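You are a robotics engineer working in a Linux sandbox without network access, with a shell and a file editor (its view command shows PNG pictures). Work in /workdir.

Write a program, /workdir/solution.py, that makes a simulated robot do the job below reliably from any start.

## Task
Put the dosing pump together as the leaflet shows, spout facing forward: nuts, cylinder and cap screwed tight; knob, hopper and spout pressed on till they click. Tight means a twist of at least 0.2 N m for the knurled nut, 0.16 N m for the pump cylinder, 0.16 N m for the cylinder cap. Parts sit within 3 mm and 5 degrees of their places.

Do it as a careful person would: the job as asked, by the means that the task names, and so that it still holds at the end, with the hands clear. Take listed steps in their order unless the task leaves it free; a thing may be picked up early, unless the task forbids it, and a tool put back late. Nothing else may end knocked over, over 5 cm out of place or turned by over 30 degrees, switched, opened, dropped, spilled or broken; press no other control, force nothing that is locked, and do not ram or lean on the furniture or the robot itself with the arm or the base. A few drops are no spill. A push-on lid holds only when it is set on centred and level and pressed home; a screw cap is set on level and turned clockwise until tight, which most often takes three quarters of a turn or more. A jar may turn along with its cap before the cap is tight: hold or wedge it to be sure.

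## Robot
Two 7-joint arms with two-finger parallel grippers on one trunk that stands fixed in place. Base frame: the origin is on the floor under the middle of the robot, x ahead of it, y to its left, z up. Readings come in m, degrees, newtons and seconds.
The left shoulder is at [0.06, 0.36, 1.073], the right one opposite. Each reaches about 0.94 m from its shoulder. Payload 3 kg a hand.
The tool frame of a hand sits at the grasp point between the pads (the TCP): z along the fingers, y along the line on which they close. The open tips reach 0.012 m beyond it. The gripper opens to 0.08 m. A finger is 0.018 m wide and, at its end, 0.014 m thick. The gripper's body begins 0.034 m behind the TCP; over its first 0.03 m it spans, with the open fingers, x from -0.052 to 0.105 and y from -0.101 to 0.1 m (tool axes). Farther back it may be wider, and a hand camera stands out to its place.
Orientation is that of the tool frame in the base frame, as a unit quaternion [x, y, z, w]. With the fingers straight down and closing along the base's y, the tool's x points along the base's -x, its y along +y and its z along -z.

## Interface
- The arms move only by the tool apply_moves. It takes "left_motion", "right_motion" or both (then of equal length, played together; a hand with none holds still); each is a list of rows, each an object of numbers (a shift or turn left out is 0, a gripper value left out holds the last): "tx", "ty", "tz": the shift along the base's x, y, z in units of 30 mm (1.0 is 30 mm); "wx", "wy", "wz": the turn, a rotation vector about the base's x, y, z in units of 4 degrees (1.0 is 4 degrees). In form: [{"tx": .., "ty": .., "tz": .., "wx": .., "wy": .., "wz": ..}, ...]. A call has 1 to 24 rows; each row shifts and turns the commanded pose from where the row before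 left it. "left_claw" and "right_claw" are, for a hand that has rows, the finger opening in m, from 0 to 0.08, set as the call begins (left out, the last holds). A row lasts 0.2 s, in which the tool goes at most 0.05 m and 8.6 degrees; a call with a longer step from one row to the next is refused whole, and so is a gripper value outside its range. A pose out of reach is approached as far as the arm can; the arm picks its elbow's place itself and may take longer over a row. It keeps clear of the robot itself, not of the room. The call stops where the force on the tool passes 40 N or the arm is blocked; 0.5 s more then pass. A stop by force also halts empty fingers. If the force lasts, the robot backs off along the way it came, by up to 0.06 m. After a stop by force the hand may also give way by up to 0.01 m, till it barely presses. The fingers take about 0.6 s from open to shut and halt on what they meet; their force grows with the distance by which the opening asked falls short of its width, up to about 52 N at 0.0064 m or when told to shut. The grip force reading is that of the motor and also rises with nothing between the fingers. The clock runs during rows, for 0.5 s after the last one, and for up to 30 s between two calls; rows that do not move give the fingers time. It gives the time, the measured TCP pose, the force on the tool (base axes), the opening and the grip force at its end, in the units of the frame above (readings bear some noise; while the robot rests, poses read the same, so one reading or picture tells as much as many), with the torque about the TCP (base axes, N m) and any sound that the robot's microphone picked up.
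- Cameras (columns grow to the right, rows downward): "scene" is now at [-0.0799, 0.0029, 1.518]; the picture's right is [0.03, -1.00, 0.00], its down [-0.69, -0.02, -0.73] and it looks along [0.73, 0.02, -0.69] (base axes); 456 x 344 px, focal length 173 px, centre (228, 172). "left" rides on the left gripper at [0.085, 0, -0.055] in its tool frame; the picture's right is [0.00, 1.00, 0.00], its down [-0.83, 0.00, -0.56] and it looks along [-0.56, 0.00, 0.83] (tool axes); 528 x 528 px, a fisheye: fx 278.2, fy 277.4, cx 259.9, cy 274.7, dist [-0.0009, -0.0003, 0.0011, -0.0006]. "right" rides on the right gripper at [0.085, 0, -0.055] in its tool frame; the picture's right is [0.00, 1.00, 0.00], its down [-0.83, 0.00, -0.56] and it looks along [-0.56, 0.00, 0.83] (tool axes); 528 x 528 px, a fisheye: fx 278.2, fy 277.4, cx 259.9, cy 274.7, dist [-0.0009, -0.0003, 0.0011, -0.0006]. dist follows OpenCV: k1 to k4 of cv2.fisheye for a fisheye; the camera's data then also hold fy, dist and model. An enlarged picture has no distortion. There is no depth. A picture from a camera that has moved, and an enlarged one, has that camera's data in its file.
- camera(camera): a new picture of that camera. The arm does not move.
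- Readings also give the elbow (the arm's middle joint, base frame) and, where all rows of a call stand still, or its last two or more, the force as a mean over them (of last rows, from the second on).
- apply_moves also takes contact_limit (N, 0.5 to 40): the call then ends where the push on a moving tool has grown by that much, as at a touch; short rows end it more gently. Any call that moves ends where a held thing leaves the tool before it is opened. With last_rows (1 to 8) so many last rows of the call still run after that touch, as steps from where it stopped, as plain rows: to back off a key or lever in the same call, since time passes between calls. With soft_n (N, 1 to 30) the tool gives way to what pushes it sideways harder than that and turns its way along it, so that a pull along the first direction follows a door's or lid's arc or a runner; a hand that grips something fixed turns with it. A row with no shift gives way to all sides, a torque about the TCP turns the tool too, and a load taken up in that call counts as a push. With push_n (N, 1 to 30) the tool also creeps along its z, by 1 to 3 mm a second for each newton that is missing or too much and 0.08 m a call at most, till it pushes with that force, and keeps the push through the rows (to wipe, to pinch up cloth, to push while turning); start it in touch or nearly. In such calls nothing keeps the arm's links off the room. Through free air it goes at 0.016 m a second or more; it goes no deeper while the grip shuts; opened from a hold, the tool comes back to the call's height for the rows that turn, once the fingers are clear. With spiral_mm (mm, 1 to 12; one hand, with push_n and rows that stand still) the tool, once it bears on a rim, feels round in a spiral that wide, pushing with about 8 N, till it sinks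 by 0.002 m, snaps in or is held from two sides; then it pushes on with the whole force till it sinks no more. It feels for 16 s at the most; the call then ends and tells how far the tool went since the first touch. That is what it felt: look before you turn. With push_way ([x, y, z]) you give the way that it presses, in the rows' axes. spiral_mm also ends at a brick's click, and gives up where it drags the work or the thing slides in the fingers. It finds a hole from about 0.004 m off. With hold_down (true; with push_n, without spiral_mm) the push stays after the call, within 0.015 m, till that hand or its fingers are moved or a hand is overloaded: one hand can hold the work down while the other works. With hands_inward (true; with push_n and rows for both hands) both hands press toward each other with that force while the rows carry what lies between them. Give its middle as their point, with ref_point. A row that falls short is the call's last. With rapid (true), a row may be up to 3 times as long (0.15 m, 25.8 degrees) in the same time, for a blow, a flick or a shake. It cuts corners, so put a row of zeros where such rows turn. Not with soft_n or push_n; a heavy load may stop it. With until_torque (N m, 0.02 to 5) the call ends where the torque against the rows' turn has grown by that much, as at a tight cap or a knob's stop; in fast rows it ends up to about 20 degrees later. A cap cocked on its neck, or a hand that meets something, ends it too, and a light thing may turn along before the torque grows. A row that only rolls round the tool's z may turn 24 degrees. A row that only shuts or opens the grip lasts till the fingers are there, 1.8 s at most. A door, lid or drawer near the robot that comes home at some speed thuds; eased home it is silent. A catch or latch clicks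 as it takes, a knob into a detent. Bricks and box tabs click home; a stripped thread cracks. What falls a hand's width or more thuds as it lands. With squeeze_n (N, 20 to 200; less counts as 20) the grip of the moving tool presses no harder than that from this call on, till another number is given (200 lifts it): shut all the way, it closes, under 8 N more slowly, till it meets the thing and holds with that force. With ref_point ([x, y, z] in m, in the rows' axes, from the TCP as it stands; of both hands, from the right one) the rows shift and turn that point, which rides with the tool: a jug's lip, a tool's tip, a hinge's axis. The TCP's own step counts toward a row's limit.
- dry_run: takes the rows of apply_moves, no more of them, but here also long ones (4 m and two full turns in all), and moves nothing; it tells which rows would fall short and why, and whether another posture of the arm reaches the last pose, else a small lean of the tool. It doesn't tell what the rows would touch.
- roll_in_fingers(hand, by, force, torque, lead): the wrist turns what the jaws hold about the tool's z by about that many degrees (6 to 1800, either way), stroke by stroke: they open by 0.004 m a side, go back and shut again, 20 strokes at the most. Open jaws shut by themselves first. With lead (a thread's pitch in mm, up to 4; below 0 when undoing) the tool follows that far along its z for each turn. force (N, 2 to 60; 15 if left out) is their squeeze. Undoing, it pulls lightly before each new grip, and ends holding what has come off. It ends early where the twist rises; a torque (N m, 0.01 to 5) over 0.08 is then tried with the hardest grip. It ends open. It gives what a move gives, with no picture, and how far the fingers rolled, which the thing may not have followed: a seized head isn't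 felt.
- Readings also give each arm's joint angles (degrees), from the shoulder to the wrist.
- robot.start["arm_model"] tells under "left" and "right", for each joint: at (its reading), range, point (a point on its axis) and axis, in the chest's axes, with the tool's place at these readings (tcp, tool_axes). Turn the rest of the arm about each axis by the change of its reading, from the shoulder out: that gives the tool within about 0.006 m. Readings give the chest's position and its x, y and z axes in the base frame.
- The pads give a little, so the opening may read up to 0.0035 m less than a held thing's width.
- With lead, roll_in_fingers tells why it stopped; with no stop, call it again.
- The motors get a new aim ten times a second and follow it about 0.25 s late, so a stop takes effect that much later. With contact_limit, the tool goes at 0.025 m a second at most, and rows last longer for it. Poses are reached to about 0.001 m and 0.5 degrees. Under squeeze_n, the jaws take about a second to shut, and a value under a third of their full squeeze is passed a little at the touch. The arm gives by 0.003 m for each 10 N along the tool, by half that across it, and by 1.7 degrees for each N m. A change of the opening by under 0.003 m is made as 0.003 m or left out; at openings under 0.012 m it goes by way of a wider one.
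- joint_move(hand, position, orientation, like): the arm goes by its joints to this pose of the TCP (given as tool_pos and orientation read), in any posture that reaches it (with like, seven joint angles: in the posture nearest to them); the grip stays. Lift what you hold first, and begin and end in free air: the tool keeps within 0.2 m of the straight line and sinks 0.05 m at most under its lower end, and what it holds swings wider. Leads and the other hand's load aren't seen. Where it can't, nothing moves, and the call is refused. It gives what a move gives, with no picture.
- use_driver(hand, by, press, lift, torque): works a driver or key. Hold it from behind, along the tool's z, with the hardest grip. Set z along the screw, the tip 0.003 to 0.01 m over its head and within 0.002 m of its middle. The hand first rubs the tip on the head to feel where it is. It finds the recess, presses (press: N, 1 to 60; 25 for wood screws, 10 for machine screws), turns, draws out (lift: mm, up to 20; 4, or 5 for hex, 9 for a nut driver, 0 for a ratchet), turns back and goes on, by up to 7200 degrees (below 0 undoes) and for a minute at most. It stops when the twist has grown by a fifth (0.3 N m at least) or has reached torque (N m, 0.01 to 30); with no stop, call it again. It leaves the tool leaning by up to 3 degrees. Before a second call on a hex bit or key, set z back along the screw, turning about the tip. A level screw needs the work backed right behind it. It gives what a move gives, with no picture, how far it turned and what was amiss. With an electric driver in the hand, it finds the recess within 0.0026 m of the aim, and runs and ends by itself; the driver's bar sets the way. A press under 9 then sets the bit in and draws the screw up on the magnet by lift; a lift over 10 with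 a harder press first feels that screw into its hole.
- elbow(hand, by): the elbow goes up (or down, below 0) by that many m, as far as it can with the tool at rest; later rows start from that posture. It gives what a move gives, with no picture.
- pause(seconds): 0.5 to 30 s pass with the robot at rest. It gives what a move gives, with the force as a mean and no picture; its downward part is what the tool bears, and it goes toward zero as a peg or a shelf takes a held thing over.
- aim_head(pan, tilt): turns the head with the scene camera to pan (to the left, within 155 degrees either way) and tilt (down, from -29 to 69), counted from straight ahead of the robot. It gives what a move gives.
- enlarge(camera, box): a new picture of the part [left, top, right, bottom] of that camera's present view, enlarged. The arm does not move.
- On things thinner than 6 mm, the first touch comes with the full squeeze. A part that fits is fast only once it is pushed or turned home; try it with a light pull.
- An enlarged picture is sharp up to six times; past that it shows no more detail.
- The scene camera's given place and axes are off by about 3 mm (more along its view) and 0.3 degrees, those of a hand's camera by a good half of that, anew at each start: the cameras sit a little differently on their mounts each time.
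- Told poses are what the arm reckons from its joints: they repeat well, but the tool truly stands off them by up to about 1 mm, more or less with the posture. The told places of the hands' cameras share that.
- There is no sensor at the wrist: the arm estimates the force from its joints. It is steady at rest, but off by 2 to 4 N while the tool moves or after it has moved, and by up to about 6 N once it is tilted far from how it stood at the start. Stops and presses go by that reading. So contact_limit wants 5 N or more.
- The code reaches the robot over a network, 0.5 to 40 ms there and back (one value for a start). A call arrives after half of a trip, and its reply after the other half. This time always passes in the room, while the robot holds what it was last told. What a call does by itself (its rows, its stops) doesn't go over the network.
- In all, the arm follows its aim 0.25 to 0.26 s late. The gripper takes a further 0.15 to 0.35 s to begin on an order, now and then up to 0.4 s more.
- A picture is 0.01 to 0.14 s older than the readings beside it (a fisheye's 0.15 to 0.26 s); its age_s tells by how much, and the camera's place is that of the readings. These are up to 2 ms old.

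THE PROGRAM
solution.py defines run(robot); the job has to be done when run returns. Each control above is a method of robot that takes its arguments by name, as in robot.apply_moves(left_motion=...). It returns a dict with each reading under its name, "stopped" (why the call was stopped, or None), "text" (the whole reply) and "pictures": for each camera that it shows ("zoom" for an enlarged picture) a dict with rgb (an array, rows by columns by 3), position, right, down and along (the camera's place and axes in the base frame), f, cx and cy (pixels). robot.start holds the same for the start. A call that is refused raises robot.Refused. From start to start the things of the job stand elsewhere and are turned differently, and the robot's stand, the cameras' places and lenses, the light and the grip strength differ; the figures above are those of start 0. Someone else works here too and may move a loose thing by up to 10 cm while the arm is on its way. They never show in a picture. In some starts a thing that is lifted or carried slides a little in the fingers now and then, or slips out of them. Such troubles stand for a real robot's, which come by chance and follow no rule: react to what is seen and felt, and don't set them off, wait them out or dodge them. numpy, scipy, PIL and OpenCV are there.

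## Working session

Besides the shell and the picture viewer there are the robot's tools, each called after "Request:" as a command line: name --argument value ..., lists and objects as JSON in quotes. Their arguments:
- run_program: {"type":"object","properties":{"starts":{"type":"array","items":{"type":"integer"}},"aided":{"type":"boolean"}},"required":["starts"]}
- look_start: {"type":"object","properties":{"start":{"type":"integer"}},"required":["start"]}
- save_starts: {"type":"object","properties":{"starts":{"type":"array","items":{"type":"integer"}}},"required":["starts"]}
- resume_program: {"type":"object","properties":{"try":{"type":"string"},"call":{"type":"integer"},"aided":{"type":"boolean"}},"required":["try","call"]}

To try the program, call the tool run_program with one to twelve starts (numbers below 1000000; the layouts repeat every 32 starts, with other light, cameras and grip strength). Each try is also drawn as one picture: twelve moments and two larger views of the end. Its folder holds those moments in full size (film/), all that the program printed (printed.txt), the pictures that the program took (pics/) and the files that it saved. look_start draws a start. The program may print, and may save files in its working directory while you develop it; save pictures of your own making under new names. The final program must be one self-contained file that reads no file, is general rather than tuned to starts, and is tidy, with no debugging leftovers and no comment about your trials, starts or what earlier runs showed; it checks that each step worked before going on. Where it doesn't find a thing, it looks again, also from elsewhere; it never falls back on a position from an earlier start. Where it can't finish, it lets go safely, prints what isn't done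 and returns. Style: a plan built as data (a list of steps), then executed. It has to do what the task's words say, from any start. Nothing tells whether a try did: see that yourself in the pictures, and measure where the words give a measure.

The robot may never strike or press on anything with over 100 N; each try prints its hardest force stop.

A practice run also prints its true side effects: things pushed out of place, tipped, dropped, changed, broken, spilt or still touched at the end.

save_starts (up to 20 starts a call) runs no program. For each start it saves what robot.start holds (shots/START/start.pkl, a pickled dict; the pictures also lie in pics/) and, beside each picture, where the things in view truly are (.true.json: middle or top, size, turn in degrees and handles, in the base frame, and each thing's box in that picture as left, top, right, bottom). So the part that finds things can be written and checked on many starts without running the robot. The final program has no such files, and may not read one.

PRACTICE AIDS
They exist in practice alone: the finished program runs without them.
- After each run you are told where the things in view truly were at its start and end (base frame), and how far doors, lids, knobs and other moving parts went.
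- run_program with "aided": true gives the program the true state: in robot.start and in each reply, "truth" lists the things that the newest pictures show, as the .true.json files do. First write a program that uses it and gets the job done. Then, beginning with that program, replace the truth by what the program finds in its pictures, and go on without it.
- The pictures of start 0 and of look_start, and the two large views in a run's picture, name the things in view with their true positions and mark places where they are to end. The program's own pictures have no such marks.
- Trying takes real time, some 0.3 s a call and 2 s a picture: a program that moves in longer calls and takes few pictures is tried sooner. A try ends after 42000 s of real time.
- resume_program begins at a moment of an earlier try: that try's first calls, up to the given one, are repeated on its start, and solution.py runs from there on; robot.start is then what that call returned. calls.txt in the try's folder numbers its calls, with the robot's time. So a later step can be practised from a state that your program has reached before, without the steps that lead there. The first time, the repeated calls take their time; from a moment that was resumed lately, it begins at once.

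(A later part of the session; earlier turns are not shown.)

```bash
cd /workdir && cat dev/p2_arm.py && cat dev/hook.py && cat tools/dev.sh
```

```text
# ---------------------------------------------------------------- the arms

DOWN = np.diag([-1.0, 1.0, -1.0])
ROW_KEYS = ("tx", "ty", "tz", "wx", "wy", "wz")
LEAFLET_LINE = 0.92  # the leaflet stands behind this x
HOPELESS = 20.0      # drawbacks from which on a pose is not used


class Setback(Exception):
    """Something went wrong that another attempt may mend."""


def pointing(yaw, lean=0.0):
    """The tool's rotation with the fingers down, leaning by lean toward the bearing yaw."""
    return turn("z", yaw) @ turn("y", -lean) @ DOWN


def heading(poses):
    return np.degrees(np.arctan2(-poses[..., 0, 1], poses[..., 1, 1]))


def lean_of(pose):
    forward, _, upward = turn("z", -heading(pose)) @ pose[:3, 2]
    return float(np.degrees(np.arctan2(forward, -upward)))


def raised(pose, height):
    return frame(UP * height) @ pose


def difference(start, end):
    """The shift (m) and the rotation vector (degrees), in base axes, from one pose to another."""
    return end[:3, 3] - start[:3, 3], np.degrees(Rotation.from_matrix(end[:3, :3] @ start[:3, :3].T).as_rotvec())


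def carried(poses, points):
    """The points as each of several poses carries them."""
    return np.einsum("nij,pj->npi", poses[:, :3, :3], points) + poses[:, None, :3, 3]


def lattice(xs, ys, zs):
    return np.stack(np.meshgrid(xs, ys, zs), -1).reshape(-1, 3) * MM


def finger_points(width):
    inner = width / 2 / MM
    return np.vstack([lattice((-9, 0, 9), np.outer((-1, 1), (inner, inner + 14 + 0.3 * (12 - z))), z)
                      for z in (12, -3, -18, -33)])


BODY_POINTS = np.vstack([lattice((-21, -10, 0, 10, 21), np.linspace(-101, 101, 21), -34),
                         lattice((-21, 21), np.linspace(-101, 101, 21), -75),
                         lattice((-53, -40, -28), (-16, 0, 16), (-44, -80)),
                         lattice((35, 50, 68, 86, 105), (-15, 0, 15), (-40, -80))])


def beside_and_above(points, posts):
    """How far points are from the sides, and over the tops, of upright posts (rows of x, y, radius, top)."""
    offsets = points[..., None, :] - posts[:, [0, 1, 3]]
    return np.hypot(offsets[..., 0], offsets[..., 1]) - posts[:, 2], offsets[..., 2]


def gaps(points, posts):
    """How far each set of points keeps from the posts."""
    beside, above = beside_and_above(points, posts)
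    apart_both_ways = (beside > 0) & (above > 0)
    return np.where(apart_both_ways, np.hypot(beside, above), np.maximum(beside, above)).min((-1, -2), initial=1.0)


def lack(value, wanted, unit):
    """A cost that grows with how far a value falls short of what is wanted."""
    return (np.maximum(wanted - value, 0) / unit) ** 2


def strain(roll):
    """The cost of a wrist that is turned this far from the middle of its range."""
    return lack(-np.abs(wrapped(roll)), -125, 6)


class Hand:
    """One arm with its gripper and camera; obstacles() gives the posts that it has to keep clear of."""

    def __init__(self, robot, side, obstacles):
        self.robot, self.side, self.obstacles = robot, side, obstacles
        self.sign = 1 if side == "left" else -1
        self.shoulder = np.array([0.06, 0.36 * self.sign, 1.073])
        self.clicked = False
        self.read(robot.start)
        self.aim = self.pose.copy()
        self.lens = Picture(robot.start["pictures"][side])
        self.camera = inverse(self.pose) @ self.lens.pose
        self.white = np.ones(3)
        self.load = None

    def read(self, reply):
        rotation = Rotation.from_quat(reply[f"{self.side}_orientation"]).as_matrix()
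        self.pose = frame(reply[f"{self.side}_tool_pos"], rotation)
        self.force = np.array(reply[f"{self.side}_force"])
        self.width = reply[f"{self.side}_width"]
        self.wrist = self.sign * (reply[f"{self.side}_joint angles"][6] + 45)
        self.clicked |= "snap" in str(reply.get("heard"))
        return reply

    # ---- what the arm can do

    def easy_yaw(self, places):
        """The tool's yaw that leaves the wrist in the middle of its range."""
        offsets = places - self.shoulder
        return np.degrees(np.arctan2(offsets[..., 1], offsets[..., 0])) - 45 * self.sign

    def roll(self, poses):
        return wrapped(heading(poses) - self.easy_yaw(poses[..., :3, 3]))

    def reach_to_spare(self, poses):
        along = poses[..., :3, 2]
        flange = poses[..., :3, 3] - 0.207 * along - self.shoulder
        return 0.719 - np.hypot((flange * along).sum(-1), np.linalg.norm(np.cross(flange, along), axis=-1) - 0.088)

    def drawbacks(self, poses, width, posts, watched=None):
        """For each tool pose a cost: for a stretched arm, a wrung wrist, a tight spot and a blocked view."""
        posts = posts[np.linalg.norm(posts[:, :2] - poses[:, :2, 3].mean(0), axis=1) < 0.2]
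        body = carried(poses, BODY_POINTS)
        reach = np.minimum(self.reach_to_spare(poses), self.reach_to_spare(raised(poses, 0.18)) + 5 * MM)
        cost = (lack(reach, 16 * MM, 3.3 * MM) + strain(self.roll(poses))
                + lack(gaps(body, posts), 10 * MM, 2.1 * MM)
                + lack(gaps(carried(poses, finger_points(width)), posts), 5 * MM, 1.5 * MM)
                + lack(body[..., 2].min(1), TABLE + 25 * MM, 2.5 * MM)
                + lack(LEAFLET_LINE - body[..., 0].max(1), 0, 25 * MM))
        if watched is not None:
            eyes = (poses @ self.camera)[:, None, :3, 3] + 25 * MM * UP
            cost += 4 * (gaps(eyes + (watched - eyes) * np.linspace(0, 0.7, 12)[:, None], posts) < 3 * MM)
        return cost

    # ---- moving

    def play(self, rows, claw=None, firmly=False, **options):
        """Plays rows and tells whether they were stopped; a stop that wasn't asked for is a setback."""
        may_stop = firmly or any(name in options for name in ("contact_limit", "until_torque", "push_n"))
        if claw is not None:
            options[f"{self.side}_claw"] = float(np.clip(claw, 0, 0.08))
        for first in range(0, len(rows), 24):
            reply = self.read(self.robot.apply_moves(**{f"{self.side}_motion": rows[first:first + 24]}, **options))
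            if reply["stopped"]:
                self.aim = self.pose.copy()
                if not may_stop or "left the tool" in reply["stopped"]:
                    raise Setback(reply["stopped"])
                return True
        return False

    def move(self, *poses, stride=0.035, still=0, **options):
        """Goes through the poses on straight lines."""
        rows = []
        for pose in poses:
            shift, rotation = difference(self.aim, pose)
            count = max(1, int(np.ceil(max(np.linalg.norm(shift) / stride, np.linalg.norm(rotation) / 8.3))))
            marks = np.round(np.linspace(0 * shift, shift, count + 1), 4)  # the arm takes shifts to 0.1 mm
            rows += [dict(zip(ROW_KEYS, np.r_[step / 0.03, rotation / 4 / count].tolist()))
                     for step in np.diff(marks, axis=0)]
            self.aim = frame(place_of(self.aim) + marks[-1], pose[:3, :3])
        return self.play(rows + [{}] * still, **options)

    def rise(self, height, **options):
        return self.move(raised(self.aim, height), **options)

    def wiggle(self, depth, radius, **options):
        """Goes down by depth on a star-shaped path, so that what bears on a rim slips off it."""
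        start, count = self.aim, 12
        corners = [frame(turn("z", 154 * k) @ (radius, 0, -depth * k / count)) @ start for k in range(1, count)]
        return self.move(*corners, raised(start, -depth), stride=1.1 * radius, **options)

    def spin(self, degrees, **options):
        """Sets the fingers, then turns the upright tool clockwise about itself."""
        count = max(1, int(np.ceil(abs(degrees) / 24)))
        self.aim = frame(place_of(self.aim), turn("z", -degrees) @ self.aim[:3, :3])
        return self.play([{}] + [{"wz": float(-degrees / count / 4)}] * count, **options)

    def resume_aim(self):
        """At rest in free air: takes the measured pose for the commanded one if the two have come apart."""
        shift, rotation = difference(self.aim, self.pose)
        if np.linalg.norm(shift) > 1.5 * MM or np.linalg.norm(rotation) > 0.9:
            self.aim = self.pose.copy()

    def route(self, goal, count):
        """Poses straight across from the present aim to the goal, at no height, that keep the wrist in range."""
        ends = [np.r_[pose[:2, 3], 0, self.roll(pose), lean_of(pose)] for pose in (self.aim, goal)]
        return np.array([frame(way[:3], pointing(self.easy_yaw(way[:3]) + way[3], way[4]))
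                         for way in np.linspace(*ends, count)])

    def travel(self, goal, **options):
        """Goes up as far as need be, across and down to the goal, and comes to rest there."""
        points = [BODY_POINTS, finger_points(max(self.width, options.get("claw", 0)))]
        if self.load:
            points.append(moved(self.load.grip, self.load.part.sole()))
        points = carried(self.route(goal, 24), np.vstack(points))
        beside, above = beside_and_above(points, self.obstacles())
        height = max(self.aim[2, 3], goal[2, 3], TABLE + 50 * MM - points[..., 2].min(),
                     15 * MM - above[beside < 15 * MM].min(initial=1.0))
        first = 0 if height > self.aim[2, 3] + 4 * MM else 1
        last = 4 if height > goal[2, 3] + 4 * MM else 3
        self.move(*raised(self.route(goal, 4), height)[first:last], goal, still=2, **options)
        self.resume_aim()

    def settle(self, goal):
        """Goes to a near pose as exactly as the arm can."""
        self.move(goal, stride=0.015, still=1)
        shift, rotation = difference(self.pose, goal)
        if np.linalg.norm(shift) > 1.0 * MM or np.linalg.norm(rotation) > 0.4:
            self.aim = frame(place_of(goal) - 0.7 * shift, Rotation.from_rotvec(-0.7 * rotation, True).as_matrix() @ goal[:3, :3])
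            self.move(goal, still=1)

    def screw_home(self, torque, pitch):
        """Screws on what is between the fingers; tells whether the twist rose to the torque."""
        reply = self.read(self.robot.roll_in_fingers(hand=self.side, by=900, force=15, torque=torque, lead=pitch))
        self.aim = self.pose.copy()
        return "torque asked for" in (reply["stopped"] or "")

    def close_on(self, width, squeeze):
        self.move(claw=0, still=2, squeeze_n=squeeze)
        if abs(self.width - width) > 2.5 * MM:
            raise Setback(f"the jaws shut to {self.width / MM:.0f} mm instead of {width / MM:.0f} mm")

    # ---- seeing

    def view(self):
        """The camera's whole view."""
        data = self.robot.camera(camera=self.side)["pictures"][self.side]
        return Picture(data, self.pose @ self.camera, self.white)

    def closeup(self, points):
        """An enlarged picture that takes in these points."""
        pixels = self.lens.project(points, self.pose @ self.camera)
        low, high = pixels.min(0), pixels.max(0)
        half = float(np.clip((high - low).max() / 2, 44, 190))
        middle = np.clip((low + high) / 2, half + 1, 527 - half)
        box = [int(round(v)) for v in (*(middle - half), *(middle + half))]
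        data = self.robot.enlarge(camera=self.side, box=box)["pictures"]["zoom"]
        return Picture(data, self.pose @ self.camera, self.white)

    def calibrate(self):
        """Takes the white from the table top, and the camera's seat from where it shows the open fingertips."""
        self.white = np.ones(3)
        view = self.view()
        plan, shown = view.plan(np.arange(0.58, 0.9, 4 * MM), view.eye[1] + np.arange(-0.3, 0.3, 4 * MM), TABLE)
        brightness = plan[shown].sum(1)
        self.white = np.median(plan[shown][brightness > np.median(brightness)], 0)
        picture = self.closeup(moved(self.pose, lattice(9, (-60, 60), (-10, 15))))
        seen = best(fit(picture, fingertips(self.width), frame(depth * picture.pose[:3, 2]) @ self.pose,
                        [3 * MM] * 3 + [0.15] * 3, slide=7 * MM) for depth in np.arange(-10, 11, 2) * MM)
        if seen.score > 0.5:
            self.camera = inverse(seen.pose) @ picture.pose

    def hides(self, points):
        """Which points lie within the fingers or the palm."""
        x, y, z = np.moveaxis(moved(inverse(self.pose), points), -1, 0)
        depth = np.abs(y) - self.width / 2
        fingers = (np.abs(x) < 0.011) & (z < 0.013) & (depth > -0.0005) & (depth < 0.016 + 0.3 * (0.012 - z))
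        return fingers | ((np.abs(x) < 0.023) & (np.abs(y) < 0.103) & (z < -0.033))


# ================================================================ development hook (not part of the final program)
import os, pickle, time as _time
np.set_printoptions(precision=4, suppress=True, linewidth=200)
_LOG = open("log.txt", "w", buffering=1)
_G = dict(n=0, t=0.0, truth=None, pic=0, bench=None, fits=[], picture=None, depth=0)
def log(*a): print(f"[{_G['n']:4d} {_G['t']:6.1f}]", *a, file=_LOG)
def _mm(v, d=1): return np.round(np.asarray(v, float) / MM, d).tolist()

class Spy:
    def __init__(self, robot): self._r = robot; self.start = robot.start; self.Refused = robot.Refused
    def __getattr__(self, name):
        f = getattr(self._r, name)
        def call(**kw):
            _G['n'] += 1
            try: reply = f(**kw)
            except self.Refused as e:
                log('REFUSED', name, e); raise
            if 'truth' in reply and name in ('camera', 'enlarge'): _G['truth'] = reply['truth']
            if name in ('camera', 'enlarge'):
                _G['data'] = reply['pictures']['zoom' if name == 'enlarge' else kw['camera']]
                return reply
            t0, _G['t'] = _G['t'], reply.get('t', _G['t'])
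            side = kw.get('hand') or ('left' if 'left_motion' in kw else 'right')
            rows = kw.get(side + '_motion', [])
            opts = {k.replace(side + '_', ''): (round(v, 4) if isinstance(v, float) else v) for k, v in kw.items() if not k.endswith('_motion') and k != 'hand'}
            pose = frame(reply[side + '_tool_pos'], Rotation.from_quat(reply[side + '_orientation']).as_matrix())
            extra = [l[:260] for l in reply['text'].split('\n') if l.strip() and not l.startswith(('t:', 'left_', 'right_', 'left joints', 'right joints', 'chest', 'head'))]
            log(f"  {side[0].upper()} {name[:5]} r{len(rows)} dt{_G['t'] - t0:.1f}", opts or '', _mm(pose[:3, 3]), f"y{heading(pose):.0f} l{lean_of(pose):.0f} q7 {reply[side + '_joint angles'][6]:.0f} ez{reply[side + '_elbow'][2]:.2f}",
                'F', reply[side + '_force'], f"w{reply[side + '_width'] / MM:.1f}", *extra)
            return reply
        return call

def _state(b):
    P = lambda p: (p.kind, p.pose.copy(), p.fast)
    return dict(stand=b.stand, loose=[P(p) for p in b.loose], fitted=[P(p) for p in b.fitted], last_seen=dict(b.last_seen), trays=dict(b.trays), front=b.front, misses=list(b.misses), stand_moved=b.stand_moved,
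                busy=b.busy and b.busy.side,
                hands=[dict({k: v for k, v in h.__dict__.items() if k not in ('robot', 'obstacles', 'lens', 'load')}, lens=dict(h.lens.__dict__, rgb=np.zeros((528, 528, 0))),
                            load=h.load and (P(h.load.part), h.load.grip, h.load.goal)) for h in b.hands])
def _restore(robot, s):
    b = Bench.__new__(Bench); hs = []
    for d in s['hands']:
        h = Hand.__new__(Hand); h.__dict__.update(d); h.robot, h.obstacles = robot, b.posts
        h.lens = Picture.__new__(Picture); h.lens.__dict__.update(d['lens'])
        h.load = d['load'] and Load(Part(*d['load'][0]), *d['load'][1:]); hs.append(h)
    b.hands = b.left, b.right = tuple(hs)
    b.busy = s['busy'] and getattr(b, s['busy'])
    b.stand, b.last_seen, b.trays, b.front = s['stand'], s['last_seen'], s['trays'], s['front']
    b.misses, b.stand_moved = s.get('misses', []), s.get('stand_moved', False)
    b.loose, b.fitted = [Part(*p) for p in s['loose']], [Part(*p) for p in s['fitted']]
    return b

def _flush():
    p = _G['picture']
    if p is None: return
    im = np.clip(p.rgb * 175, 0, 255).astype(np.uint8)[:, :, ::-1].copy()
    raw = im.copy()
    for model, seen, hidden, points in _G['fits']:
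        for q in p.project(points): cv2.circle(im, tuple(np.round(q).astype(int).tolist()), 1, (255, 0, 255) if seen.support > .3 else (0, 200, 255), -1)
    cv2.imwrite(f"v/{_G['pic']:03d}.jpg", im, [1, 85])
    _G['picture'], _G['fits'] = None, []

def _watch(name):
    old = getattr(Hand, name)
    def new(self, *a):
        _flush()
        p = old(self, *a)
        _G['pic'] += 1; _G['picture'] = p
        d = dict(_G['data']); d['rgb'] = cv2.imencode('.png', np.asarray(d['rgb']), [16, 1])[1]
        pickle.dump(dict(data=d, pose=p.pose, side=self.side, state=_state(_G['bench']), truth=_G['truth'], n=_G['n']), open(f"v/{_G['pic']:03d}.pkl", 'wb'))
        log(f"picture {_G['pic']} {self.side} {name} f{p.focal[0]:.0f}")
        return p
    setattr(Hand, name, new)
_watch('view'); _watch('closeup')

def _true(kind, near):
    ts = [t for t in _G['truth'] or [] if t['name'].split()[-1].rstrip('0123456789_') == kind or t['name'].split()[1:2] == [kind]]
    return min(ts, key=lambda t: apart(t['centre'], near)) if ts else None
def _against(kind, pose):
    t = _true(kind, place_of(pose))
    if t is None: return ''
    m = MODELS[kind]
    c = moved(pose, (0, -0.0146 if kind == 'spout' else 0, m.height / 2))
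    return f"| err {_mm(c[:2] - t['centre'][:2])} z {_mm(pose[2, 3] - t['foot_top_z'][0])} yaw {wrapped(yaw_of(pose) - t['yaw'], m.period) if m.period else 0:.1f} tilt {t.get('tilt')}"

_fit = fit
def fit(picture, model, guess, spread=None, slide=3 * MM, hidden=None):
    seen = _fit(picture, model, guess, spread, slide, hidden)
    kind = next((k for k, m in MODELS.items() if m is model), None)
    if kind is None and model.shapes[0] is MODELS['stand']: kind = 'stand'
    if seen.score > 0.2 or not _G['depth']:
        log(f"    fit {kind} sup {seen.support:.2f} col {seen.colour:.2f} at {_mm(place_of(seen.pose))} yaw {yaw_of(seen.pose):.1f} tilt {tilt_of(seen.pose):.1f} shift {_mm(place_of(seen.pose) - place_of(guess))}",
            _against(kind, seen.pose) if kind and kind != 'tray' else '')
        if picture is _G['picture']: _G['fits'].append((model, seen, hidden, moved(seen.pose, outline(picture, model, seen.pose, hidden)[0])))
    return seen
_detect = detect
def detect(*a, **k):
    _G['depth'] += 1
    try: return _detect(*a, **k)
    finally: _G['depth'] -= 1

_print = print
def print(*a, **k):
    _print(*a, **k)
    if 'file' not in k: log('>>>', *a)

_carry_out = carry_out
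def carry_out(step, bench, refused):
    _G['bench'] = bench
    index = next(i for i, s in enumerate(_FULL) if s is step)
    pickle.dump(dict(_state(bench), step=index, n=_G['n']), open(f"s{index:02d}.pkl", 'wb'))
    log(f"=== step {index}: {step}   cpu {_time.process_time():.0f} wall {_time.time() - _G['t0']:.0f}")
    return _carry_out(step, bench, refused)

_FULL, _run, _Bench = list(PLAN), run, Bench
def run(robot):
    global Bench
    os.makedirs('v', exist_ok=True); _G['t0'] = _time.time()
    spy = Spy(robot)
    if RESUME:
        s = pickle.load(open(RESUME, 'rb')); _G['n'] = s['n']
        b = _restore(spy, s); Bench = lambda robot: b
        PLAN[:] = PLAN[s['step']:LAST]
    else:
        PLAN[:] = PLAN[:LAST]
    try: _run(spy)
    finally:
        _flush(); log(f"end cpu {_time.process_time():.0f} wall {_time.time() - _G['t0']:.0f}")
RESUME, LAST = None, None
#!/bin/bash
# dev.sh [last_step] [resume_pickle]
cd /workdir; cat dev/p1_vision.py dev/p2_arm.py dev/p3_job.py dev/hook.py > solution.py
[ -n "$1" ] && echo "LAST = $1" >> solution.py
[ -n "$2" ] && echo "RESUME = '$2'" >> solution.py
python3 -c "import ast;ast.parse(open('/workdir/solution.py').read())"
```

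```bash
cd /workdir && sed -n 1,380p dev/p3_job.py
```

```text
# ---------------------------------------------------------------- the parts and the bench

@dataclass(frozen=True)
class Grip:
    """How a kind of part is held, in mm, N and degrees."""
    height: float        # of the TCP over the part's foot
    width: float         # what the jaws read on it
    opening: float       # on the way to it
    squeeze: float
    leans: tuple
    ways: tuple = (0,)   # the tool's yaws on the part
    shift: float = 0.0   # of the TCP from the part's axis, along the way

    def holds(self):
        """The tool's poses in the part's frame."""
        return [frame(turn("z", way) @ (self.shift, 0, self.height) * MM, pointing(way, lean) @ turn("z", flip))
                for way in self.ways for lean in self.leans for flip in (0, 180)]


FLAT, LOW, TALL = (0, -10, 10), (0, 10, 20), (0, 10, 20, 30, 40)
GRIPS = {
    "block": Grip(24, 48, 64, 200, FLAT),
    "gasket": Grip(3, 47.4, 64, 20, (0,)),
    "cover": Grip(20, 48, 64, 200, FLAT),
    "hopper": Grip(84, 54.6, 75, 30, TALL),
    "knob": Grip(16, 24.7, 45, 30, LOW),
    "spout": Grip(48.5, 18.5, 38, 40, LOW, (45, 135), 5.5),
    "seat": Grip(22, 23, 45, 30, LOW),
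    "piston": Grip(85, 9.3, 35, 30, TALL),
    "cylinder": Grip(68, 33.4, 55, 30, TALL),
    "cap": Grip(17, 41, 60, 30, LOW),
    "nut": Grip(16, 27, 48, 30, LOW),
    "ball": Grip(18.5, 14.6, 35, 20, (0,)),
}
PAIRED = ("seat", "ball", "nut")
RIBS = 12 * MM  # the gasket lies on ribs in its tray
STUD_STAGES = (74, 62)  # heights (mm) just under the studs' tips and under the step where their threads end


@dataclass(eq=False)
class Part:
    kind: str
    pose: np.ndarray
    fast: bool = False  # it has clicked home

    @property
    def model(self):
        return MODELS[self.kind]

    def spine(self):
        half = max(self.model.length / 2 - self.model.breadth, 0) / MM
        return lattice(np.linspace(-half, half, 1 + int(half / 10)), 0, 0)

    def sole(self):
        """Points round its foot, in its own frame."""
        return (self.spine()[:, None] + circle(8) * self.model.breadth).reshape(-1, 3)

    def posts(self, base=np.eye(4)):
        """Upright posts that cover it: rows of x, y, radius and top."""
        return [(x, y, self.model.breadth, z + self.model.height) for x, y, z in moved(base @ self.pose, self.spine())]


@dataclass
class Load:
    part: Part
    grip: np.ndarray  # the part's pose in the tool's frame
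    goal: np.ndarray  # its pose, in the stand's frame, where it is to be let go


def flat(place):
    return complex(place[0], place[1])


def outside(tray, points):
    """How far points of the table, given as complex numbers, lie outside a tray."""
    local = (points - flat(place_of(tray))) / flat(tray[:, 0])
    return np.maximum(np.abs(local.real) - MODELS["tray"].length / 2, np.abs(local.imag) - MODELS["tray"].breadth)


def around(place, reach):
    return np.array([(place[0] - reach, place[0] + reach), (place[1] - reach, place[1] + reach)])


def group(shapes, paint=()):
    """Shapes that are fitted as one; they lie within the room of the finished pump."""
    return Model(shapes, paint, 0.0, 0.19, 0.06, 0.24)


def any_of(*tests):
    return lambda points: np.any([test(points) for test in tests], 0)


class Bench:
    """What is known of the things on the table, and how the hands look for them."""

    def __init__(self, robot):
        self.hands = self.left, self.right = Hand(robot, "left", self.posts), Hand(robot, "right", self.posts)
        self.busy = None
        self.stand = None
        self.stand_moved = False
        self.loose = []
        self.fitted = []  # with their poses in the stand's frame
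        self.last_seen = {}
        self.misses = []  # kinds and places of sightings that a closer look didn't bear out
        self.trays = {}
        self.front = 0.57

    def site(self, u, height):
        return self.stand @ frame((u * MM, 0, height * MM))

    def posts(self, without=None):
        posts = [post for part in self.loose if part is not without for post in part.posts()]
        if self.stand is not None:
            posts += [post for part in self.fitted if part is not without for post in part.posts(self.stand)]
            posts += [(x, y, 4 * MM, z) for x, y, z in moved(self.stand, lattice((-STUD, STUD), 0, 79))]
        return np.array(posts).reshape(-1, 4)

    def assembly(self, without=None):
        parts = [Placed(part.model, part.pose) for part in self.fitted if part is not without]
        return group([MODELS["stand"]] + parts, MODELS["stand"].paint)

    def floor(self, kind, place):
        """The height on which a loose part of this kind stands there."""
        if any(outside(tray, flat(place)) < 0 for tray in self.trays.values()):
            return TRAY + RIBS if kind == "gasket" else TRAY
        if self.stand is None:
            return TABLE
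        u, v, _ = np.abs(moved(inverse(self.stand), (*place[:2], 0)))
        layers = [Part("stand", frame())] + self.fitted
        return TABLE + max((part.pose[2, 3] + part.model.face for part in layers
                            if u < part.model.length / 2 and v < part.model.breadth), default=0.0)

    # ---- sharing the room

    def use(self, hand):
        """Gives the room over the table to this hand."""
        if self.busy not in (hand, None):
            self.park(self.busy)
        self.busy = hand
        return hand

    @staticmethod
    def park(hand):
        place = np.array([0.5, 0.42 * hand.sign, 1.0])
        hand.travel(frame(place, pointing(hand.easy_yaw(place) + np.clip(hand.roll(hand.aim), -90, 90))))

    def overlook(self, spot):
        """Brings a free hand to where its camera overlooks this spot of the table."""
        hand = self.use(min(self.hands, key=lambda h: apart(h.shoulder, spot) + bool(h.load) - 0.1 * (h is self.busy)))
        way = np.array([spot[0] - 0.04, spot[1]]) - hand.shoulder[:2]
        way *= min(1.0, 0.76 / np.linalg.norm(way))
        hand.travel(frame((*hand.shoulder[:2] + way, 1.01), pointing(0)), claw=0.08)
        return hand

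    def lookouts(self, near):
        """Looks from over this spot first, then from over all the others."""
        others = [(x, y) for x in (0.66, 0.84) for y in (-0.45, -0.2, 0.05, 0.3, 0.55)]
        for spot in [near] + sorted(others, key=lambda spot: apart(spot, near)):
            yield self.overlook(spot), around(spot, 0.17)

    # ---- finding

    def note_tray(self, hand, picture):
        area = around((0.75, picture.eye[1]), 0.18)
        seen = best(detect(picture, MODELS["tray"], area, lambda _: TABLE, np.arange(0, 180, 3.0), 3, hand.hides))
        if seen.score < 0.15:
            raise Setback("no tray is in view")
        self.trays[hand.side] = seen.pose
        return place_of(seen.pose)

    def note_front(self, picture):
        xs = np.arange(0.45, 0.65, 3 * MM)
        plan, shown = picture.plan(xs, picture.eye[1] + np.arange(-0.2, 0.2, 5 * MM), TABLE)
        on_table = (likeness(plan, "table") * shown).mean(1)
        self.front = xs[np.argmax(on_table[4:] - on_table[:-4]) + 2]

    def missing(self, kind):
        known = self.loose + self.fitted + [hand.load.part for hand in self.hands if hand.load]
        return (2 if kind in PAIRED else 1) - sum(part.kind == kind for part in known)

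    def scan(self, hand, kinds, area):
        """Notes the parts of these kinds that stand within the area and aren't known yet."""
        area[0] = np.clip(area[0], self.front, LEAFLET_LINE + 0.05)
        if MODELS[kinds[0]].length:
            views = [(hand.view(), area)]
        else:
            heights = np.array([TABLE, TRAY + max(MODELS[kind].height for kind in kinds)]) / MM
            halves = [[(low, (low + high) / 2), ((low + high) / 2, high)] for low, high in area]
            tiles = [np.array([xs, ys]) for xs in halves[0] for ys in halves[1]]
            views = [(hand.closeup(lattice(*(tile + (-0.02, 0.02)) / MM, heights)), tile) for tile in tiles]
        eye = views[0][0].eye
        for kind in kinds:
            sightings = [seen for picture, tile in views for seen in
                         detect(picture, MODELS[kind], tile, partial(self.floor, kind), hidden=hand.hides)]
            for seen in sorted(sightings, key=lambda seen: -seen.score):
                part, posts = Part(kind, seen.pose), self.posts()
                posts = posts[posts[:, 3] > part.pose[2, 3] + 2 * MM]
                sight_line = np.linspace(moved(part.pose, UP * part.model.face), eye, 60)
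                in_the_clear = (gaps(moved(part.pose, part.spine()), posts) > 0.6 * part.model.breadth
                                and gaps(sight_line, posts) > 0)
                mistaken = any(kind == other and apart(place, place_of(part.pose)) < 8 * MM for other, place in self.misses)
                if seen.score > 0.3 and in_the_clear and not mistaken and self.missing(kind):
                    self.loose.append(part)

    def find(self, kind):
        """A loose part of this kind; if none is known, the table is searched."""
        places = self.lookouts(self.last_seen.get(kind, (0.76, 0.35 if MODELS[kind].length else -0.25)))
        while not any(part.kind == kind for part in self.loose):
            hand, area = next(places, (None, None))
            if hand is None:
                raise Setback(f"the {kind} is nowhere to be seen")
            self.scan(hand, [kind], area)
        return next(part for part in self.loose if part.kind == kind)

    def fit_stand(self, picture, guess, hidden, without=None):
        """Fits the stand with what is on it, from a few turns of the guess."""
        model, spread = self.assembly(without), (5 * MM, 5 * MM, 0.03 * MM, 0.02, 0.02, 2)
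        return max((fit(picture, model, guess @ upright((0, 0, 0), yaw), spread, 6 * MM, hidden) for yaw in (0, -1.6, 1.6)),
                   key=lambda seen: seen.support)

    def find_stand(self):
        known = [] if self.stand is None else [self.stand]
        for hand, area in self.lookouts(place_of(known[0]) if known else (0.75, 0.06)):
            picture = hand.view()
            poses = known + guesses(picture, MODELS["stand"], area, TABLE, np.arange(0, 360, 4.0), 3)
            seen = best(self.fit_stand(picture, pose, hand.hides) for pose in poses)
            if seen.score > 0.35:
                self.stand, self.stand_moved = upright((*seen.pose[:2, 3], TABLE), yaw_of(seen.pose)), False
                return
        raise Setback("the stand is nowhere to be seen")

    # ---- measuring from close by

    def measure_loose(self, hand, part):
        """Measures a part from over it, and forgets it if it is gone."""
        model, before = part.model, place_of(part.pose)
        picture = hand.closeup(model.box(part.pose, 20 * MM))
        yaws = yaw_of(part.pose) + np.array([0, -4, 4, -8, 8, -12, 12] if model.period else [0])
        seen = best([fit(picture, model, part.pose, hidden=hand.hides)]
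                    + detect(picture, model, around(before, 20 * MM), lambda _: before[2], yaws, 2, hand.hides))
        self.last_seen[part.kind] = before
        if seen.score < 0.33:
            self.loose.remove(part)
            self.misses.append((part.kind, before))
            raise Setback(f"the {part.kind} is not where it was")
        part.pose = frame((*seen.pose[:2, 3], before[2]), seen.pose[:3, :3])
        if apart(before, place_of(part.pose)) > 10 * MM:
            raise Setback(f"the {part.kind} has been moved")

    @staticmethod
    def measure_load(hand):
        """Measures how the part sits in the fingers, where it may have slid or swung."""
        model, guess = hand.load.part.model, hand.pose @ hand.load.grip
        picture = hand.closeup(model.box(guess, 12 * MM))
        tilt = max(0.3, model.height / (80 * MM))
        if model.length:
            spread = (3 * MM, 0.5 * MM, 3 * MM, 0.3, 3, 0.5)
            changes = [(0, 0, z * MM, 0, swing, 0) for z in (0, -4, -8) for swing in (0, -3, 3)]
        else:
            spread = (2 * MM, 2 * MM, 0.05 * MM, tilt, tilt, 3 if model.period else 1e-3)
            changes = [(0, 0, z * MM, 0, 0, 0) for z in (0, 2, 3, 4, *range(-2, -11, -1))]

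        def merit(seen):
            shift = (place_of(seen.pose) - place_of(guess)) / MM
            return seen.support - 0.08 * np.hypot(*shift[:2]) - 0.05 * (abs(shift[2]) > 1.5)

        seen = max((fit(picture, model, guess @ twist(change), spread, 2 * MM, hand.hides) for change in changes), key=merit)
        if seen.support < 0.25:
            raise Setback(f"the {hand.load.part.kind} can't be made out in the fingers")
        hand.load.grip = inverse(hand.pose) @ seen.pose

    def screens(self, hand):
        """What hides the stand from a hand's camera."""
        if not hand.load:
            return hand.hides
        return any_of(hand.hides, Placed(hand.load.part.model, hand.pose @ hand.load.grip).contains)

    def measure_stand(self, hand, points, without=None):
        """Measures the stand, with what is on it, by the edges near these points; gives the picture."""
        picture, hidden = hand.closeup(points), self.screens(hand)
        if without:
            hidden = any_of(hidden, Placed(without.model, self.stand @ without.pose).contains)
        seen = self.fit_stand(picture, self.stand, hidden, without)
        if seen.support < 0.33:
            self.stand_moved = True
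            raise Setback("the stand is not where it was")
        self.stand = upright((*seen.pose[:2, 3], TABLE), yaw_of(seen.pose))
        return picture

    def inspect(self, hand, part):
        """Where a part truly sits on the stand, from over it; None if it isn't there."""
        model, expected = part.model, self.stand @ part.pose
        picture = hand.closeup(model.box(expected, 18 * MM))
        if part.kind == "ball":
            return expected if colour_agreement(picture, model, expected, hand.hides) > 0.15 else None
        hidden = any_of(hand.hides, Placed(self.assembly(part), self.stand).contains)
        spread = (MM, MM, 3 * MM, 1, 3 if model.length else 1, 3 if model.period else 1e-3)
        changes = [(0, 0, z * MM, 0, swing, 0) for z in (0, 4, 8, 13, 19, 26)
                   for swing in ((0, -3, 3) if model.length and z else (0,))]
        seen = max((fit(picture, model, expected @ twist(change), spread, 3 * MM, hidden) for change in changes),
                   key=lambda seen: seen.support - 0.05 * apart(place_of(seen.pose), place_of(expected)) / MM)
        return seen.pose if seen.support > 0.4 and seen.colour > 0.3 else None

    # ---- after a setback

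    def recover(self):
        """Frees the working hand, notes where a load that it has lost may be, and finds the stand if need be."""
        hand = self.busy
        if hand is None:
            return
        load = hand.load
        if load and abs(hand.width - GRIPS[load.part.kind].width * MM) > 3 * MM:
            self.last_seen[load.part.kind], hand.load = place_of(hand.pose), None
            if apart(place_of(hand.pose @ load.grip), place_of(self.stand @ load.goal)) < 8 * MM:
                self.fitted.append(Part(load.part.kind, load.goal))
        if not hand.load:
            hand.move(claw=hand.width + 12 * MM, still=1)
        hand.move(raised(hand.pose, 30 * MM), contact_limit=20, still=2)
        hand.resume_aim()
        if self.stand_moved:
            self.find_stand()

    def clear_hands(self):
        """Puts back what a hand still holds, and takes the hands away."""
        for hand in self.hands:
            if hand.load:
                goal = hand.load.part.pose @ inverse(hand.load.grip)
                self.use(hand).travel(raised(goal, 30 * MM))
                hand.move(goal, contact_limit=8)
                hand.move(claw=hand.width + 12 * MM, still=1)
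                self.loose.append(hand.load.part)
                hand.load = None
                hand.rise(40 * MM)
        self.use(None)


# ---------------------------------------------------------------- steps

class Survey:
    """Calibrates the cameras and finds the trays, the parts and the stand."""

    def __str__(self):
        return "finding the parts"

    def do(self, bench):
        for hand, plates in ((bench.right, False), (bench.left, True)):
            bench.use(hand).travel(frame((0.72, 0.39 if plates else -0.22, 1.02), pointing(0)), claw=0.08)
            hand.calibrate()
            view = hand.view()
            bench.note_front(view)
            kinds = [kind for kind in GRIPS if bool(MODELS[kind].length) == plates]
            bench.scan(hand, kinds, around(bench.note_tray(hand, view), 0.14))
        bench.find_stand()


class BringNear:
    """Draws the stand by its studs to where the arms can work on it with the tool upright.

    Points of the table are complex numbers here. A stand that is pulled by one stud trails
    behind it like a cart, with TRAIL for its wheelbase."""
    TRAIL = 0.2
    SIDES = np.array([-1, 1])[:, None, None]
    WAYS = np.exp(1j * np.radians(np.arange(0, 360, 15)))[:, None]
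    LENGTHS = np.arange(1, 11) * 0.02
    RIM = np.r_[np.add.outer((-60j, 60j), np.linspace(-120, 120, 13)).ravel(),
                np.add.outer((-120, 120), np.linspace(-40j, 40j, 5)).ravel()] * MM

    def __str__(self):
        return "bringing the stand within reach"

    def room(self, bench, centres, axes):
        """How far the stand keeps from the trays, from parts outside them and from tipping over the table's edge."""
        rim = centres[..., None] + axes[..., None] * self.RIM
        strays = [post for part in bench.loose if part.pose[2, 3] < TRAY for post in part.posts()]
        return np.min([15 * MM + 3 * (rim.real.min(-1) - bench.front)]
                      + [outside(tray, rim).min(-1) for tray in bench.trays.values()]
                      + [np.abs(rim - flat(post)).min(-1) - post[2] for post in strays], 0)
```

```bash
cd /workdir && sed -n 380,741p dev/p3_job.py
```

```text
    @staticmethod
    def awkwardness(bench, cover, centres, axes):
        """The cost of working on the stand there: for reach and for turning the cover to fit it."""
        left, right = bench.hands
        studs = np.max([np.abs(centres + u * MM * axes - flat(right.shoulder)) for u in (-STUD, STUD)], 0)
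        rolls = [np.angle(axis / (centre - flat(left.shoulder)), deg=True) + 45
                 for centre, axis in ((centres, axes), (flat(place_of(cover)), flat(cover[:, 0])))]
        return (lack(-studs, -0.775, 5 * MM) + lack(-np.abs(centres - flat(left.shoulder)), -0.77, 5 * MM)
                + np.min([strain(rolls[0] + flip) + strain(rolls[1] + flip) for flip in (0, 180)], 0))

    def pulls(self, bench, centre, axis):
        """Where each pull (by side, way and length) takes the stand, and what it costs."""
        end = axis * self.SIDES
        angle = np.angle(end / self.WAYS)
        after = self.WAYS * np.exp(2j * np.arctan(np.tan(angle / 2) * np.exp(-self.LENGTHS / self.TRAIL)))
        start = centre + STUD * MM * end
        finish = start + self.WAYS * self.LENGTHS
        centres, axes = finish - STUD * MM * after, after * self.SIDES
        wanted = min(15 * MM, self.room(bench, np.array(centre), np.array(axis)))
        tightest = np.minimum.accumulate(self.room(bench, centres, axes), -1)
        stretch = np.min([np.maximum(np.abs(start - flat(hand.shoulder)), np.abs(finish - flat(hand.shoulder)))
                          for hand in bench.hands], 0)
        cost = (3 + 8 * self.LENGTHS + lack(tightest, wanted, 4 * MM) + lack(-stretch, -0.785, 4 * MM)
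                + lack(-np.abs(angle), -1.8, 0.2))
        return np.stack([centres, axes, cost], -1).reshape(-1, 3)

    def best_pull(self, bench):
        """The stud and the shift that begin the best way of up to three pulls; None if the stand may stay."""
        cover = bench.find("cover").pose
        centre, axis = flat(place_of(bench.stand)), flat(bench.stand[:, 0])
        least, choice = self.awkwardness(bench, cover, centre, axis), None
        ends = self.pulls(bench, centre, axis)
        firsts = np.arange(len(ends))
        for pulls_left in (2, 1, 0):
            costs, awkward = ends[:, 2].real, self.awkwardness(bench, cover, ends[:, 0], ends[:, 1])
            index = np.argmin(costs + awkward)
            if costs[index] + awkward[index] < least:
                least, choice = costs[index] + awkward[index], firsts[index]
            order = [i for i in np.argsort(costs + 0.3 * np.sqrt(awkward))[:20000] if costs[i] + 3 < least]
            if not order or not pulls_left:
                break
            cells = np.round(ends[order, 0] / 0.025) + 1000 * np.round(np.angle(ends[order, 1]) / 0.2)
            order = np.array(order)[np.sort(np.unique(cells, return_index=True)[1])[:150]]
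            ends = np.vstack([self.pulls(bench, *ends[i, :2]) + (0, 0, costs[i]) for i in order])
            firsts = np.repeat(firsts[order], len(ends) // len(order))
        if choice is None:
            return None
        side, way, length = np.unravel_index(choice, (2, len(self.WAYS), len(self.LENGTHS)))
        shift = self.WAYS[way, 0] * self.LENGTHS[length]
        return STUD * self.SIDES[side, 0, 0], np.array([shift.real, shift.imag, 0])

    @staticmethod
    def pull(bench, u, shift):
        stud, posts = place_of(bench.site(u, 60)), bench.posts()
        posts = posts[np.linalg.norm(posts[:, :2] - stud[:2], axis=1) > MM]
        poses = np.array([frame(stud, pointing(yaw)) for yaw in range(0, 360, 10)])
        across = np.abs(poses[:, :3, 0] @ shift) / np.linalg.norm(shift)
        costs = np.array([np.max([hand.drawbacks(frame(share * shift) @ poses, 0.04, posts) for share in (0, 0.5, 1)], 0)
                          + 2 * across + np.abs(hand.roll(poses) - hand.wrist) / 200 + 2 * (hand is not bench.busy)
                          for hand in bench.hands])
        which, index = np.unravel_index(np.argmin(costs), costs.shape)
        hand = bench.use(bench.hands[which])
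        hand.travel(raised(poses[index], 60 * MM), claw=0.04)
        bench.measure_stand(hand, stud + lattice((-60, 60), (-60, 60), (-46, 19)))
        grasp = frame(place_of(bench.site(u, 60)), poses[index, :3, :3])
        if hand.move(raised(grasp, 40 * MM), grasp, contact_limit=8):
            raise Setback("the fingers met something on the way to the stud")
        hand.close_on(7.5 * MM, 200)
        hand.move(raised(grasp, 8 * MM), frame(shift + 8 * MM * UP) @ grasp, contact_limit=36)
        hand.move(frame((*hand.aim[:2, 3], grasp[2, 3]), grasp[:3, :3]), stride=4 * MM)
        hand.move(claw=0.04, still=1)
        bench.stand = frame(place_of(hand.pose) - place_of(grasp)) @ bench.stand
        hand.rise(45 * MM)

    def do(self, bench):
        for _ in range(6):
            pull = self.best_pull(bench)
            if pull is None:
                return
            self.pull(bench, *pull)
            bench.find_stand()


def hand_over(bench, part, height, width, above=35):
    """Brings a hand upright over a fitted part and measures the stand there.

    Gives the hand, and its pose with the TCP on the part's axis at this height (mm) over the table."""
    u = part.pose[0, 3] / MM
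    poses = np.array([frame(place_of(bench.site(u, height)), pointing(yaw)) for yaw in range(0, 360, 5)])
    watched = moved(bench.stand @ part.pose, UP * part.model.height)
    costs = np.array([hand.drawbacks(poses, width, bench.posts(part), watched)
                      + np.abs(hand.roll(poses) - hand.wrist) / 100 + 5 * (hand is not bench.busy)
                      for hand in bench.hands])
    which, index = np.unravel_index(np.argmin(costs), costs.shape)
    if costs.min() > 2 * HOPELESS:
        raise Setback(f"no hand gets at the {part.kind}")
    hand = bench.use(bench.hands[which])
    hand.travel(raised(poses[index], above * MM), claw=width)
    bench.measure_stand(hand, part.model.box(bench.stand @ part.pose, 18 * MM), without=part)
    return hand, frame(place_of(bench.site(u, height)), poses[index, :3, :3])


def push_down(bench, part, depths):
    """Pushes on a fitted part with the fingertips, by these further depths (mm) or till it clicks."""
    top = (part.pose[2, 3] + part.model.height) / MM
    hand, pose = hand_over(bench, part, top + 12, max(0, GRIPS[part.kind].width - 16) * MM)
    hand.settle(raised(pose, 12 * MM))
    hand.clicked, bias = False, hand.force
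    hand.rise(-16 * MM, contact_limit=8)
    for depth in depths:
        giving = np.clip(hand.force - bias, -10, 10) * (0.15 * MM, 0.15 * MM, 0)
        if hand.clicked or hand.move(frame(giving - depth * MM * UP) @ hand.aim, stride=9 * MM, firmly=True):
            break
    hand.move(frame((*hand.aim[:2, 3], pose[2, 3] + 35 * MM), hand.aim[:3, :3]), still=2)
    hand.resume_aim()
    return hand.clicked


class Press:
    """Presses a part on till it clicks."""

    def __str__(self):
        return "pressing it on"

    def do(self, bench, part):
        part.fast = part.fast or push_down(bench, part, (4, 4, 4, 3, 9))
        if not part.fast:
            raise Setback(f"the {part.kind} didn't click")


@dataclass
class Screw:
    """Runs a part down its thread in long strokes of the wrist, then tightens it to the torque."""
    height: float   # of the TCP over the table, mm
    degrees: float  # about how far it turns
    pitch: float
    torque: float
    STROKE = 264

    def __str__(self):
        return "screwing it tight"

    def do(self, bench, part):
        opening = (GRIPS[part.kind].width + 10) * MM
        hand, pose = hand_over(bench, part, self.height, opening)
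        hand.move(raised(pose, 25 * MM))
        hand.settle(pose)
        back = hand.wrist - self.STROKE / 2
        for _ in range(int(self.degrees / self.STROKE) + 2):
            hand.spin(back, claw=opening)
            back = -self.STROKE
            if hand.spin(self.STROKE, claw=0, squeeze_n=22, until_torque=0.45):
                break
        hand.spin(hand.wrist, claw=opening)
        tight = any(hand.screw_home(self.torque, self.pitch) for _ in range(3))
        hand.rise(40 * MM, claw=opening, still=2)
        hand.resume_aim()
        if not tight:
            raise Setback(f"the {part.kind} didn't come tight")


@dataclass
class Mount:
    """Brings a part to its place; heights are those of its foot over the table, in mm."""
    kind: str
    u: float        # its place along the stand
    entry: float    # where it meets what guides it
    release: float  # where it is let go
    home: float     # where it ends
    finish: object = None
    pin: str = ""   # the pin that it is aimed at, if it goes over one
    slack: float = 2.5  # how far over its home it may stay

    def __str__(self):
        side = "" if self.u == 0 else " on the IN side" if self.u < 0 else " on the OUT side"
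        return f"setting the {self.kind} in{side}" + (f" and {self.finish}" if self.finish else "")

    def choose(self, bench, part):
        """The hand, its hold on the part and the part's turn at its place that have the fewest drawbacks."""
        grip, posts = GRIPS[self.kind], bench.posts(part)
        turns = np.array([upright((0, 0, 0), yaw) for yaw in np.arange(0, 360, part.model.period or 15)])
        options = []
        for hand in bench.hands:
            for hold in grip.holds():
                picks, places = levelled(part.pose) @ turns @ hold, bench.site(self.u, self.release) @ turns @ hold
                if min(hand.reach_to_spare(picks).max(), hand.reach_to_spare(places).max()) < 0:
                    continue
                picking = (hand.drawbacks(picks, grip.opening * MM, posts, moved(part.pose, UP * part.model.face))
                           + np.abs(hand.roll(picks) - hand.wrist) / 200 + abs(lean_of(hold)) / 12)
                placing = hand.drawbacks(places, (grip.width + 10) * MM, posts, place_of(bench.site(self.u, self.entry)))
                cost = picking[:, None] + placing + np.abs(hand.roll(picks)[:, None] - hand.roll(places)) / 100
                i, j = np.unravel_index(np.argmin(cost), cost.shape)
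                options.append((cost[i, j], hand, turns[i] @ hold, turns[j] @ inverse(turns[i])))
        cost, *choice = min(options, key=lambda option: option[0], default=[np.inf])
        if cost > 2 * HOPELESS:
            raise Setback(f"no hand can take the {self.kind} to its place")
        return choice

    def take(self, bench):
        part, grip = bench.find(self.kind), GRIPS[self.kind]
        hand, hold, turning = self.choose(bench, part)
        over = (110 if part.model.length else 45) * MM
        bench.use(hand).travel(raised(levelled(part.pose) @ hold, over), claw=grip.opening * MM)
        bench.measure_loose(hand, part)
        grasp = levelled(part.pose) @ hold
        hand.move(raised(grasp, 30 * MM))
        if hand.move(grasp, contact_limit=8) and hand.pose[2, 3] > part.pose[2, 3] + part.model.height + 9 * MM:
            raise Setback(f"the fingers met something on the way to the {self.kind}")
        hand.close_on(grip.width * MM, grip.squeeze)
        held = inverse(hand.pose) @ part.pose
        held[1, 3] = 0
        bench.loose.remove(part)
        hand.load = Load(part, held, frame((self.u * MM, 0, self.release * MM)) @ turning)
        hand.rise(20 * MM, stride=10 * MM)
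        return hand

    def aim(self, bench, hand):
        """Carries the part over its place, and measures both; gives the part's pose at the entry."""
        load, model = hand.load, MODELS[self.kind]
        entry = raised(load.goal, (self.entry - self.release) * MM)
        hover = raised(bench.stand @ entry, 25 * MM)
        if model.length:
            hover = min((hover @ frame((0, side * 65 * MM, -8 * MM)) for side in (-1, 1)),
                        key=lambda pose: apart(place_of(pose), hand.shoulder))
        hand.travel(hover @ inverse(load.grip))
        bench.measure_load(hand)
        if model.length:
            picture = bench.measure_stand(hand, model.box(bench.site(0, 14), 30 * MM))
        else:
            picture = bench.measure_stand(hand, moved(bench.stand @ entry, lattice((-32, 32), (-32, 32), -8)))
        entry = bench.stand @ entry
        if self.pin:
            pin = min((bench.site(u, self.entry) for u in ((-STUD, STUD) if model.length else [self.u])),
                      key=lambda pose: apart(place_of(pose), picture.eye))
            tip = fit(picture, group([PINS[self.pin]]), pin, (1.5 * MM, 1.5 * MM, 0.03 * MM, 0.3, 0.3, 1e-3),
                      2 * MM, bench.screens(hand))
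            if tip.support > 0.35:
                entry[:2, 3] += tip.pose[:2, 3] - pin[:2, 3]
        return entry

    def lower(self, bench, hand, pose, height):
        """Lowers the part from a pose to a height (mm), and wiggles it off what it catches on.

        Gives the pose into which its guides have led it, or None if it stays caught."""
        part, bottom, caught = hand.load.part, TABLE + height * MM, pose[2, 3]

        def tool_at(z):
            return frame((*pose[:2, 3], z), pose[:3, :3]) @ inverse(hand.load.grip)

        for radius in (2, 2, 3, 3, None):
            hand.move(tool_at(bottom - 1.2 * MM), contact_limit=14 if part.model.length else 9, still=1)
            if part.model.length:
                bench.measure_load(hand)
            now = hand.pose @ hand.load.grip
            highest = moved(now, part.spine())[:, 2].max()
            if highest < caught - 1.5 * MM:
                pose, caught = levelled(now), highest
            if highest < bottom + 1.8 * MM:
                return pose
            if radius:
                hand.move(tool_at(highest + 0.5 * MM), contact_limit=25)
                hand.wiggle(4 * MM, radius * MM, contact_limit=25)
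        return None

    def set_in(self, bench):
        hand = next((bench.use(hand) for hand in bench.hands if hand.load), None) or self.take(bench)
        entry, plate = self.aim(bench, hand), MODELS[self.kind].length > 0
        if plate:
            hand.move(raised(entry, 17 * MM) @ inverse(hand.load.grip))
        hand.settle(raised(entry, 4 * MM) @ inverse(hand.load.grip))
        hand.clicked, pose = False, entry
        for height in (*(STUD_STAGES if plate else ()), self.release):
            pose = self.lower(bench, hand, pose, height)
            if pose is None:
                hand.rise(entry[2, 3] + 8 * MM - (hand.pose @ hand.load.grip)[2, 3], contact_limit=25)
                raise Setback(f"the {self.kind} didn't go in")
        part = Part(self.kind, hand.load.goal, hand.clicked)
        bench.fitted.append(part)
        hand.load = None
        hand.move(claw=hand.width + 10 * MM, still=1)
        hand.rise((110 if plate else 35) * MM, still=2)
        hand.resume_aim()
        return part

    def check(self, bench, part):
        """Makes sure that the part is at home; else it counts as loose, or as lost."""
        hand = bench.busy
        part.pose[2, 3] = self.home * MM
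        bench.measure_stand(hand, part.model.box(bench.stand @ part.pose, 18 * MM), without=part)
        seen = bench.inspect(hand, part)
        if seen is None:
            bench.fitted.remove(part)
            bench.last_seen[self.kind] = place_of(bench.stand @ part.pose)
            raise Setback(f"the {self.kind} is not at its place")
        if moved(seen, part.spine())[:, 2].max() > TABLE + (self.home + self.slack) * MM:
            if not self.finish:
                bench.fitted.remove(part)
                bench.loose.insert(0, Part(self.kind, seen))
            raise Setback(f"the {self.kind} sits too high")

    def do(self, bench):
        part = next((part for part in bench.fitted if part.kind == self.kind and abs(part.pose[0, 3] - self.u * MM) < MM), None)
        if part is None:
            part = self.set_in(bench)
        elif not self.finish:
            hand_over(bench, part, self.entry + 30, 0.08, 70 if part.model.length else 0)
        if self.finish:
            self.finish.do(bench, part)
        self.check(bench, part)


NUT = Screw(height=84, degrees=2200, pitch=1.25, torque=0.3)
PLAN = [
    Survey(),
    BringNear(),
    Mount("block", 0, entry=79, release=14, home=14, pin="stud"),
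    Mount("seat", -PORT, entry=44, release=38, home=26),
    Mount("seat", PORT, entry=44, release=38, home=26),
    Mount("ball", -PORT, entry=47, release=47, home=32),
    Mount("ball", PORT, entry=47, release=47, home=32),
    Mount("gasket", 0, entry=79, release=55.5, home=44, pin="stud", slack=9),
    Mount("cover", 0, entry=79, release=47, home=47, pin="stud"),
    Mount("nut", -STUD, entry=79, release=75, home=67, finish=NUT, pin="stud"),
    Mount("nut", STUD, entry=79, release=75, home=67, finish=NUT, pin="stud"),
    Mount("cylinder", 0, entry=67, release=61, home=57, finish=Screw(height=128, degrees=720, pitch=1.5, torque=0.25)),
    Mount("piston", 0, entry=133, release=72, home=72),
    Mount("cap", 0, entry=172, release=128, home=124, pin="rod",
          finish=Screw(height=144, degrees=720, pitch=1.5, torque=0.25)),
    Mount("knob", 0, entry=172, release=165, home=164, finish=Press(), pin="rod"),
    Mount("hopper", -PORT, entry=67, release=58, home=57, finish=Press()),
    Mount("spout", PORT, entry=67, release=58, home=57, finish=Press()),
]
ATTEMPTS = 5


def carry_out(step, bench, refused):
    """Does a step, with further attempts after setbacks; tells whether it is done."""
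    for attempt in range(ATTEMPTS):
        try:
            if attempt:
                bench.recover()
            step.do(bench)
            return True
        except (Setback, refused) as trouble:
            print(f"Setback in {step}: {trouble}")
    return False


def run(robot):
    bench = Bench(robot)
    remaining = list(PLAN)
    while remaining and carry_out(remaining[0], bench, robot.Refused):
        print(f"Done: {remaining.pop(0)}")
    for step in remaining:
        print(f"Not done: {step}")
    try:
        if remaining:
            bench.recover()
        bench.clear_hands()
    except (Setback, robot.Refused) as trouble:
        print(f"Not done: taking the hands away ({trouble})")
```

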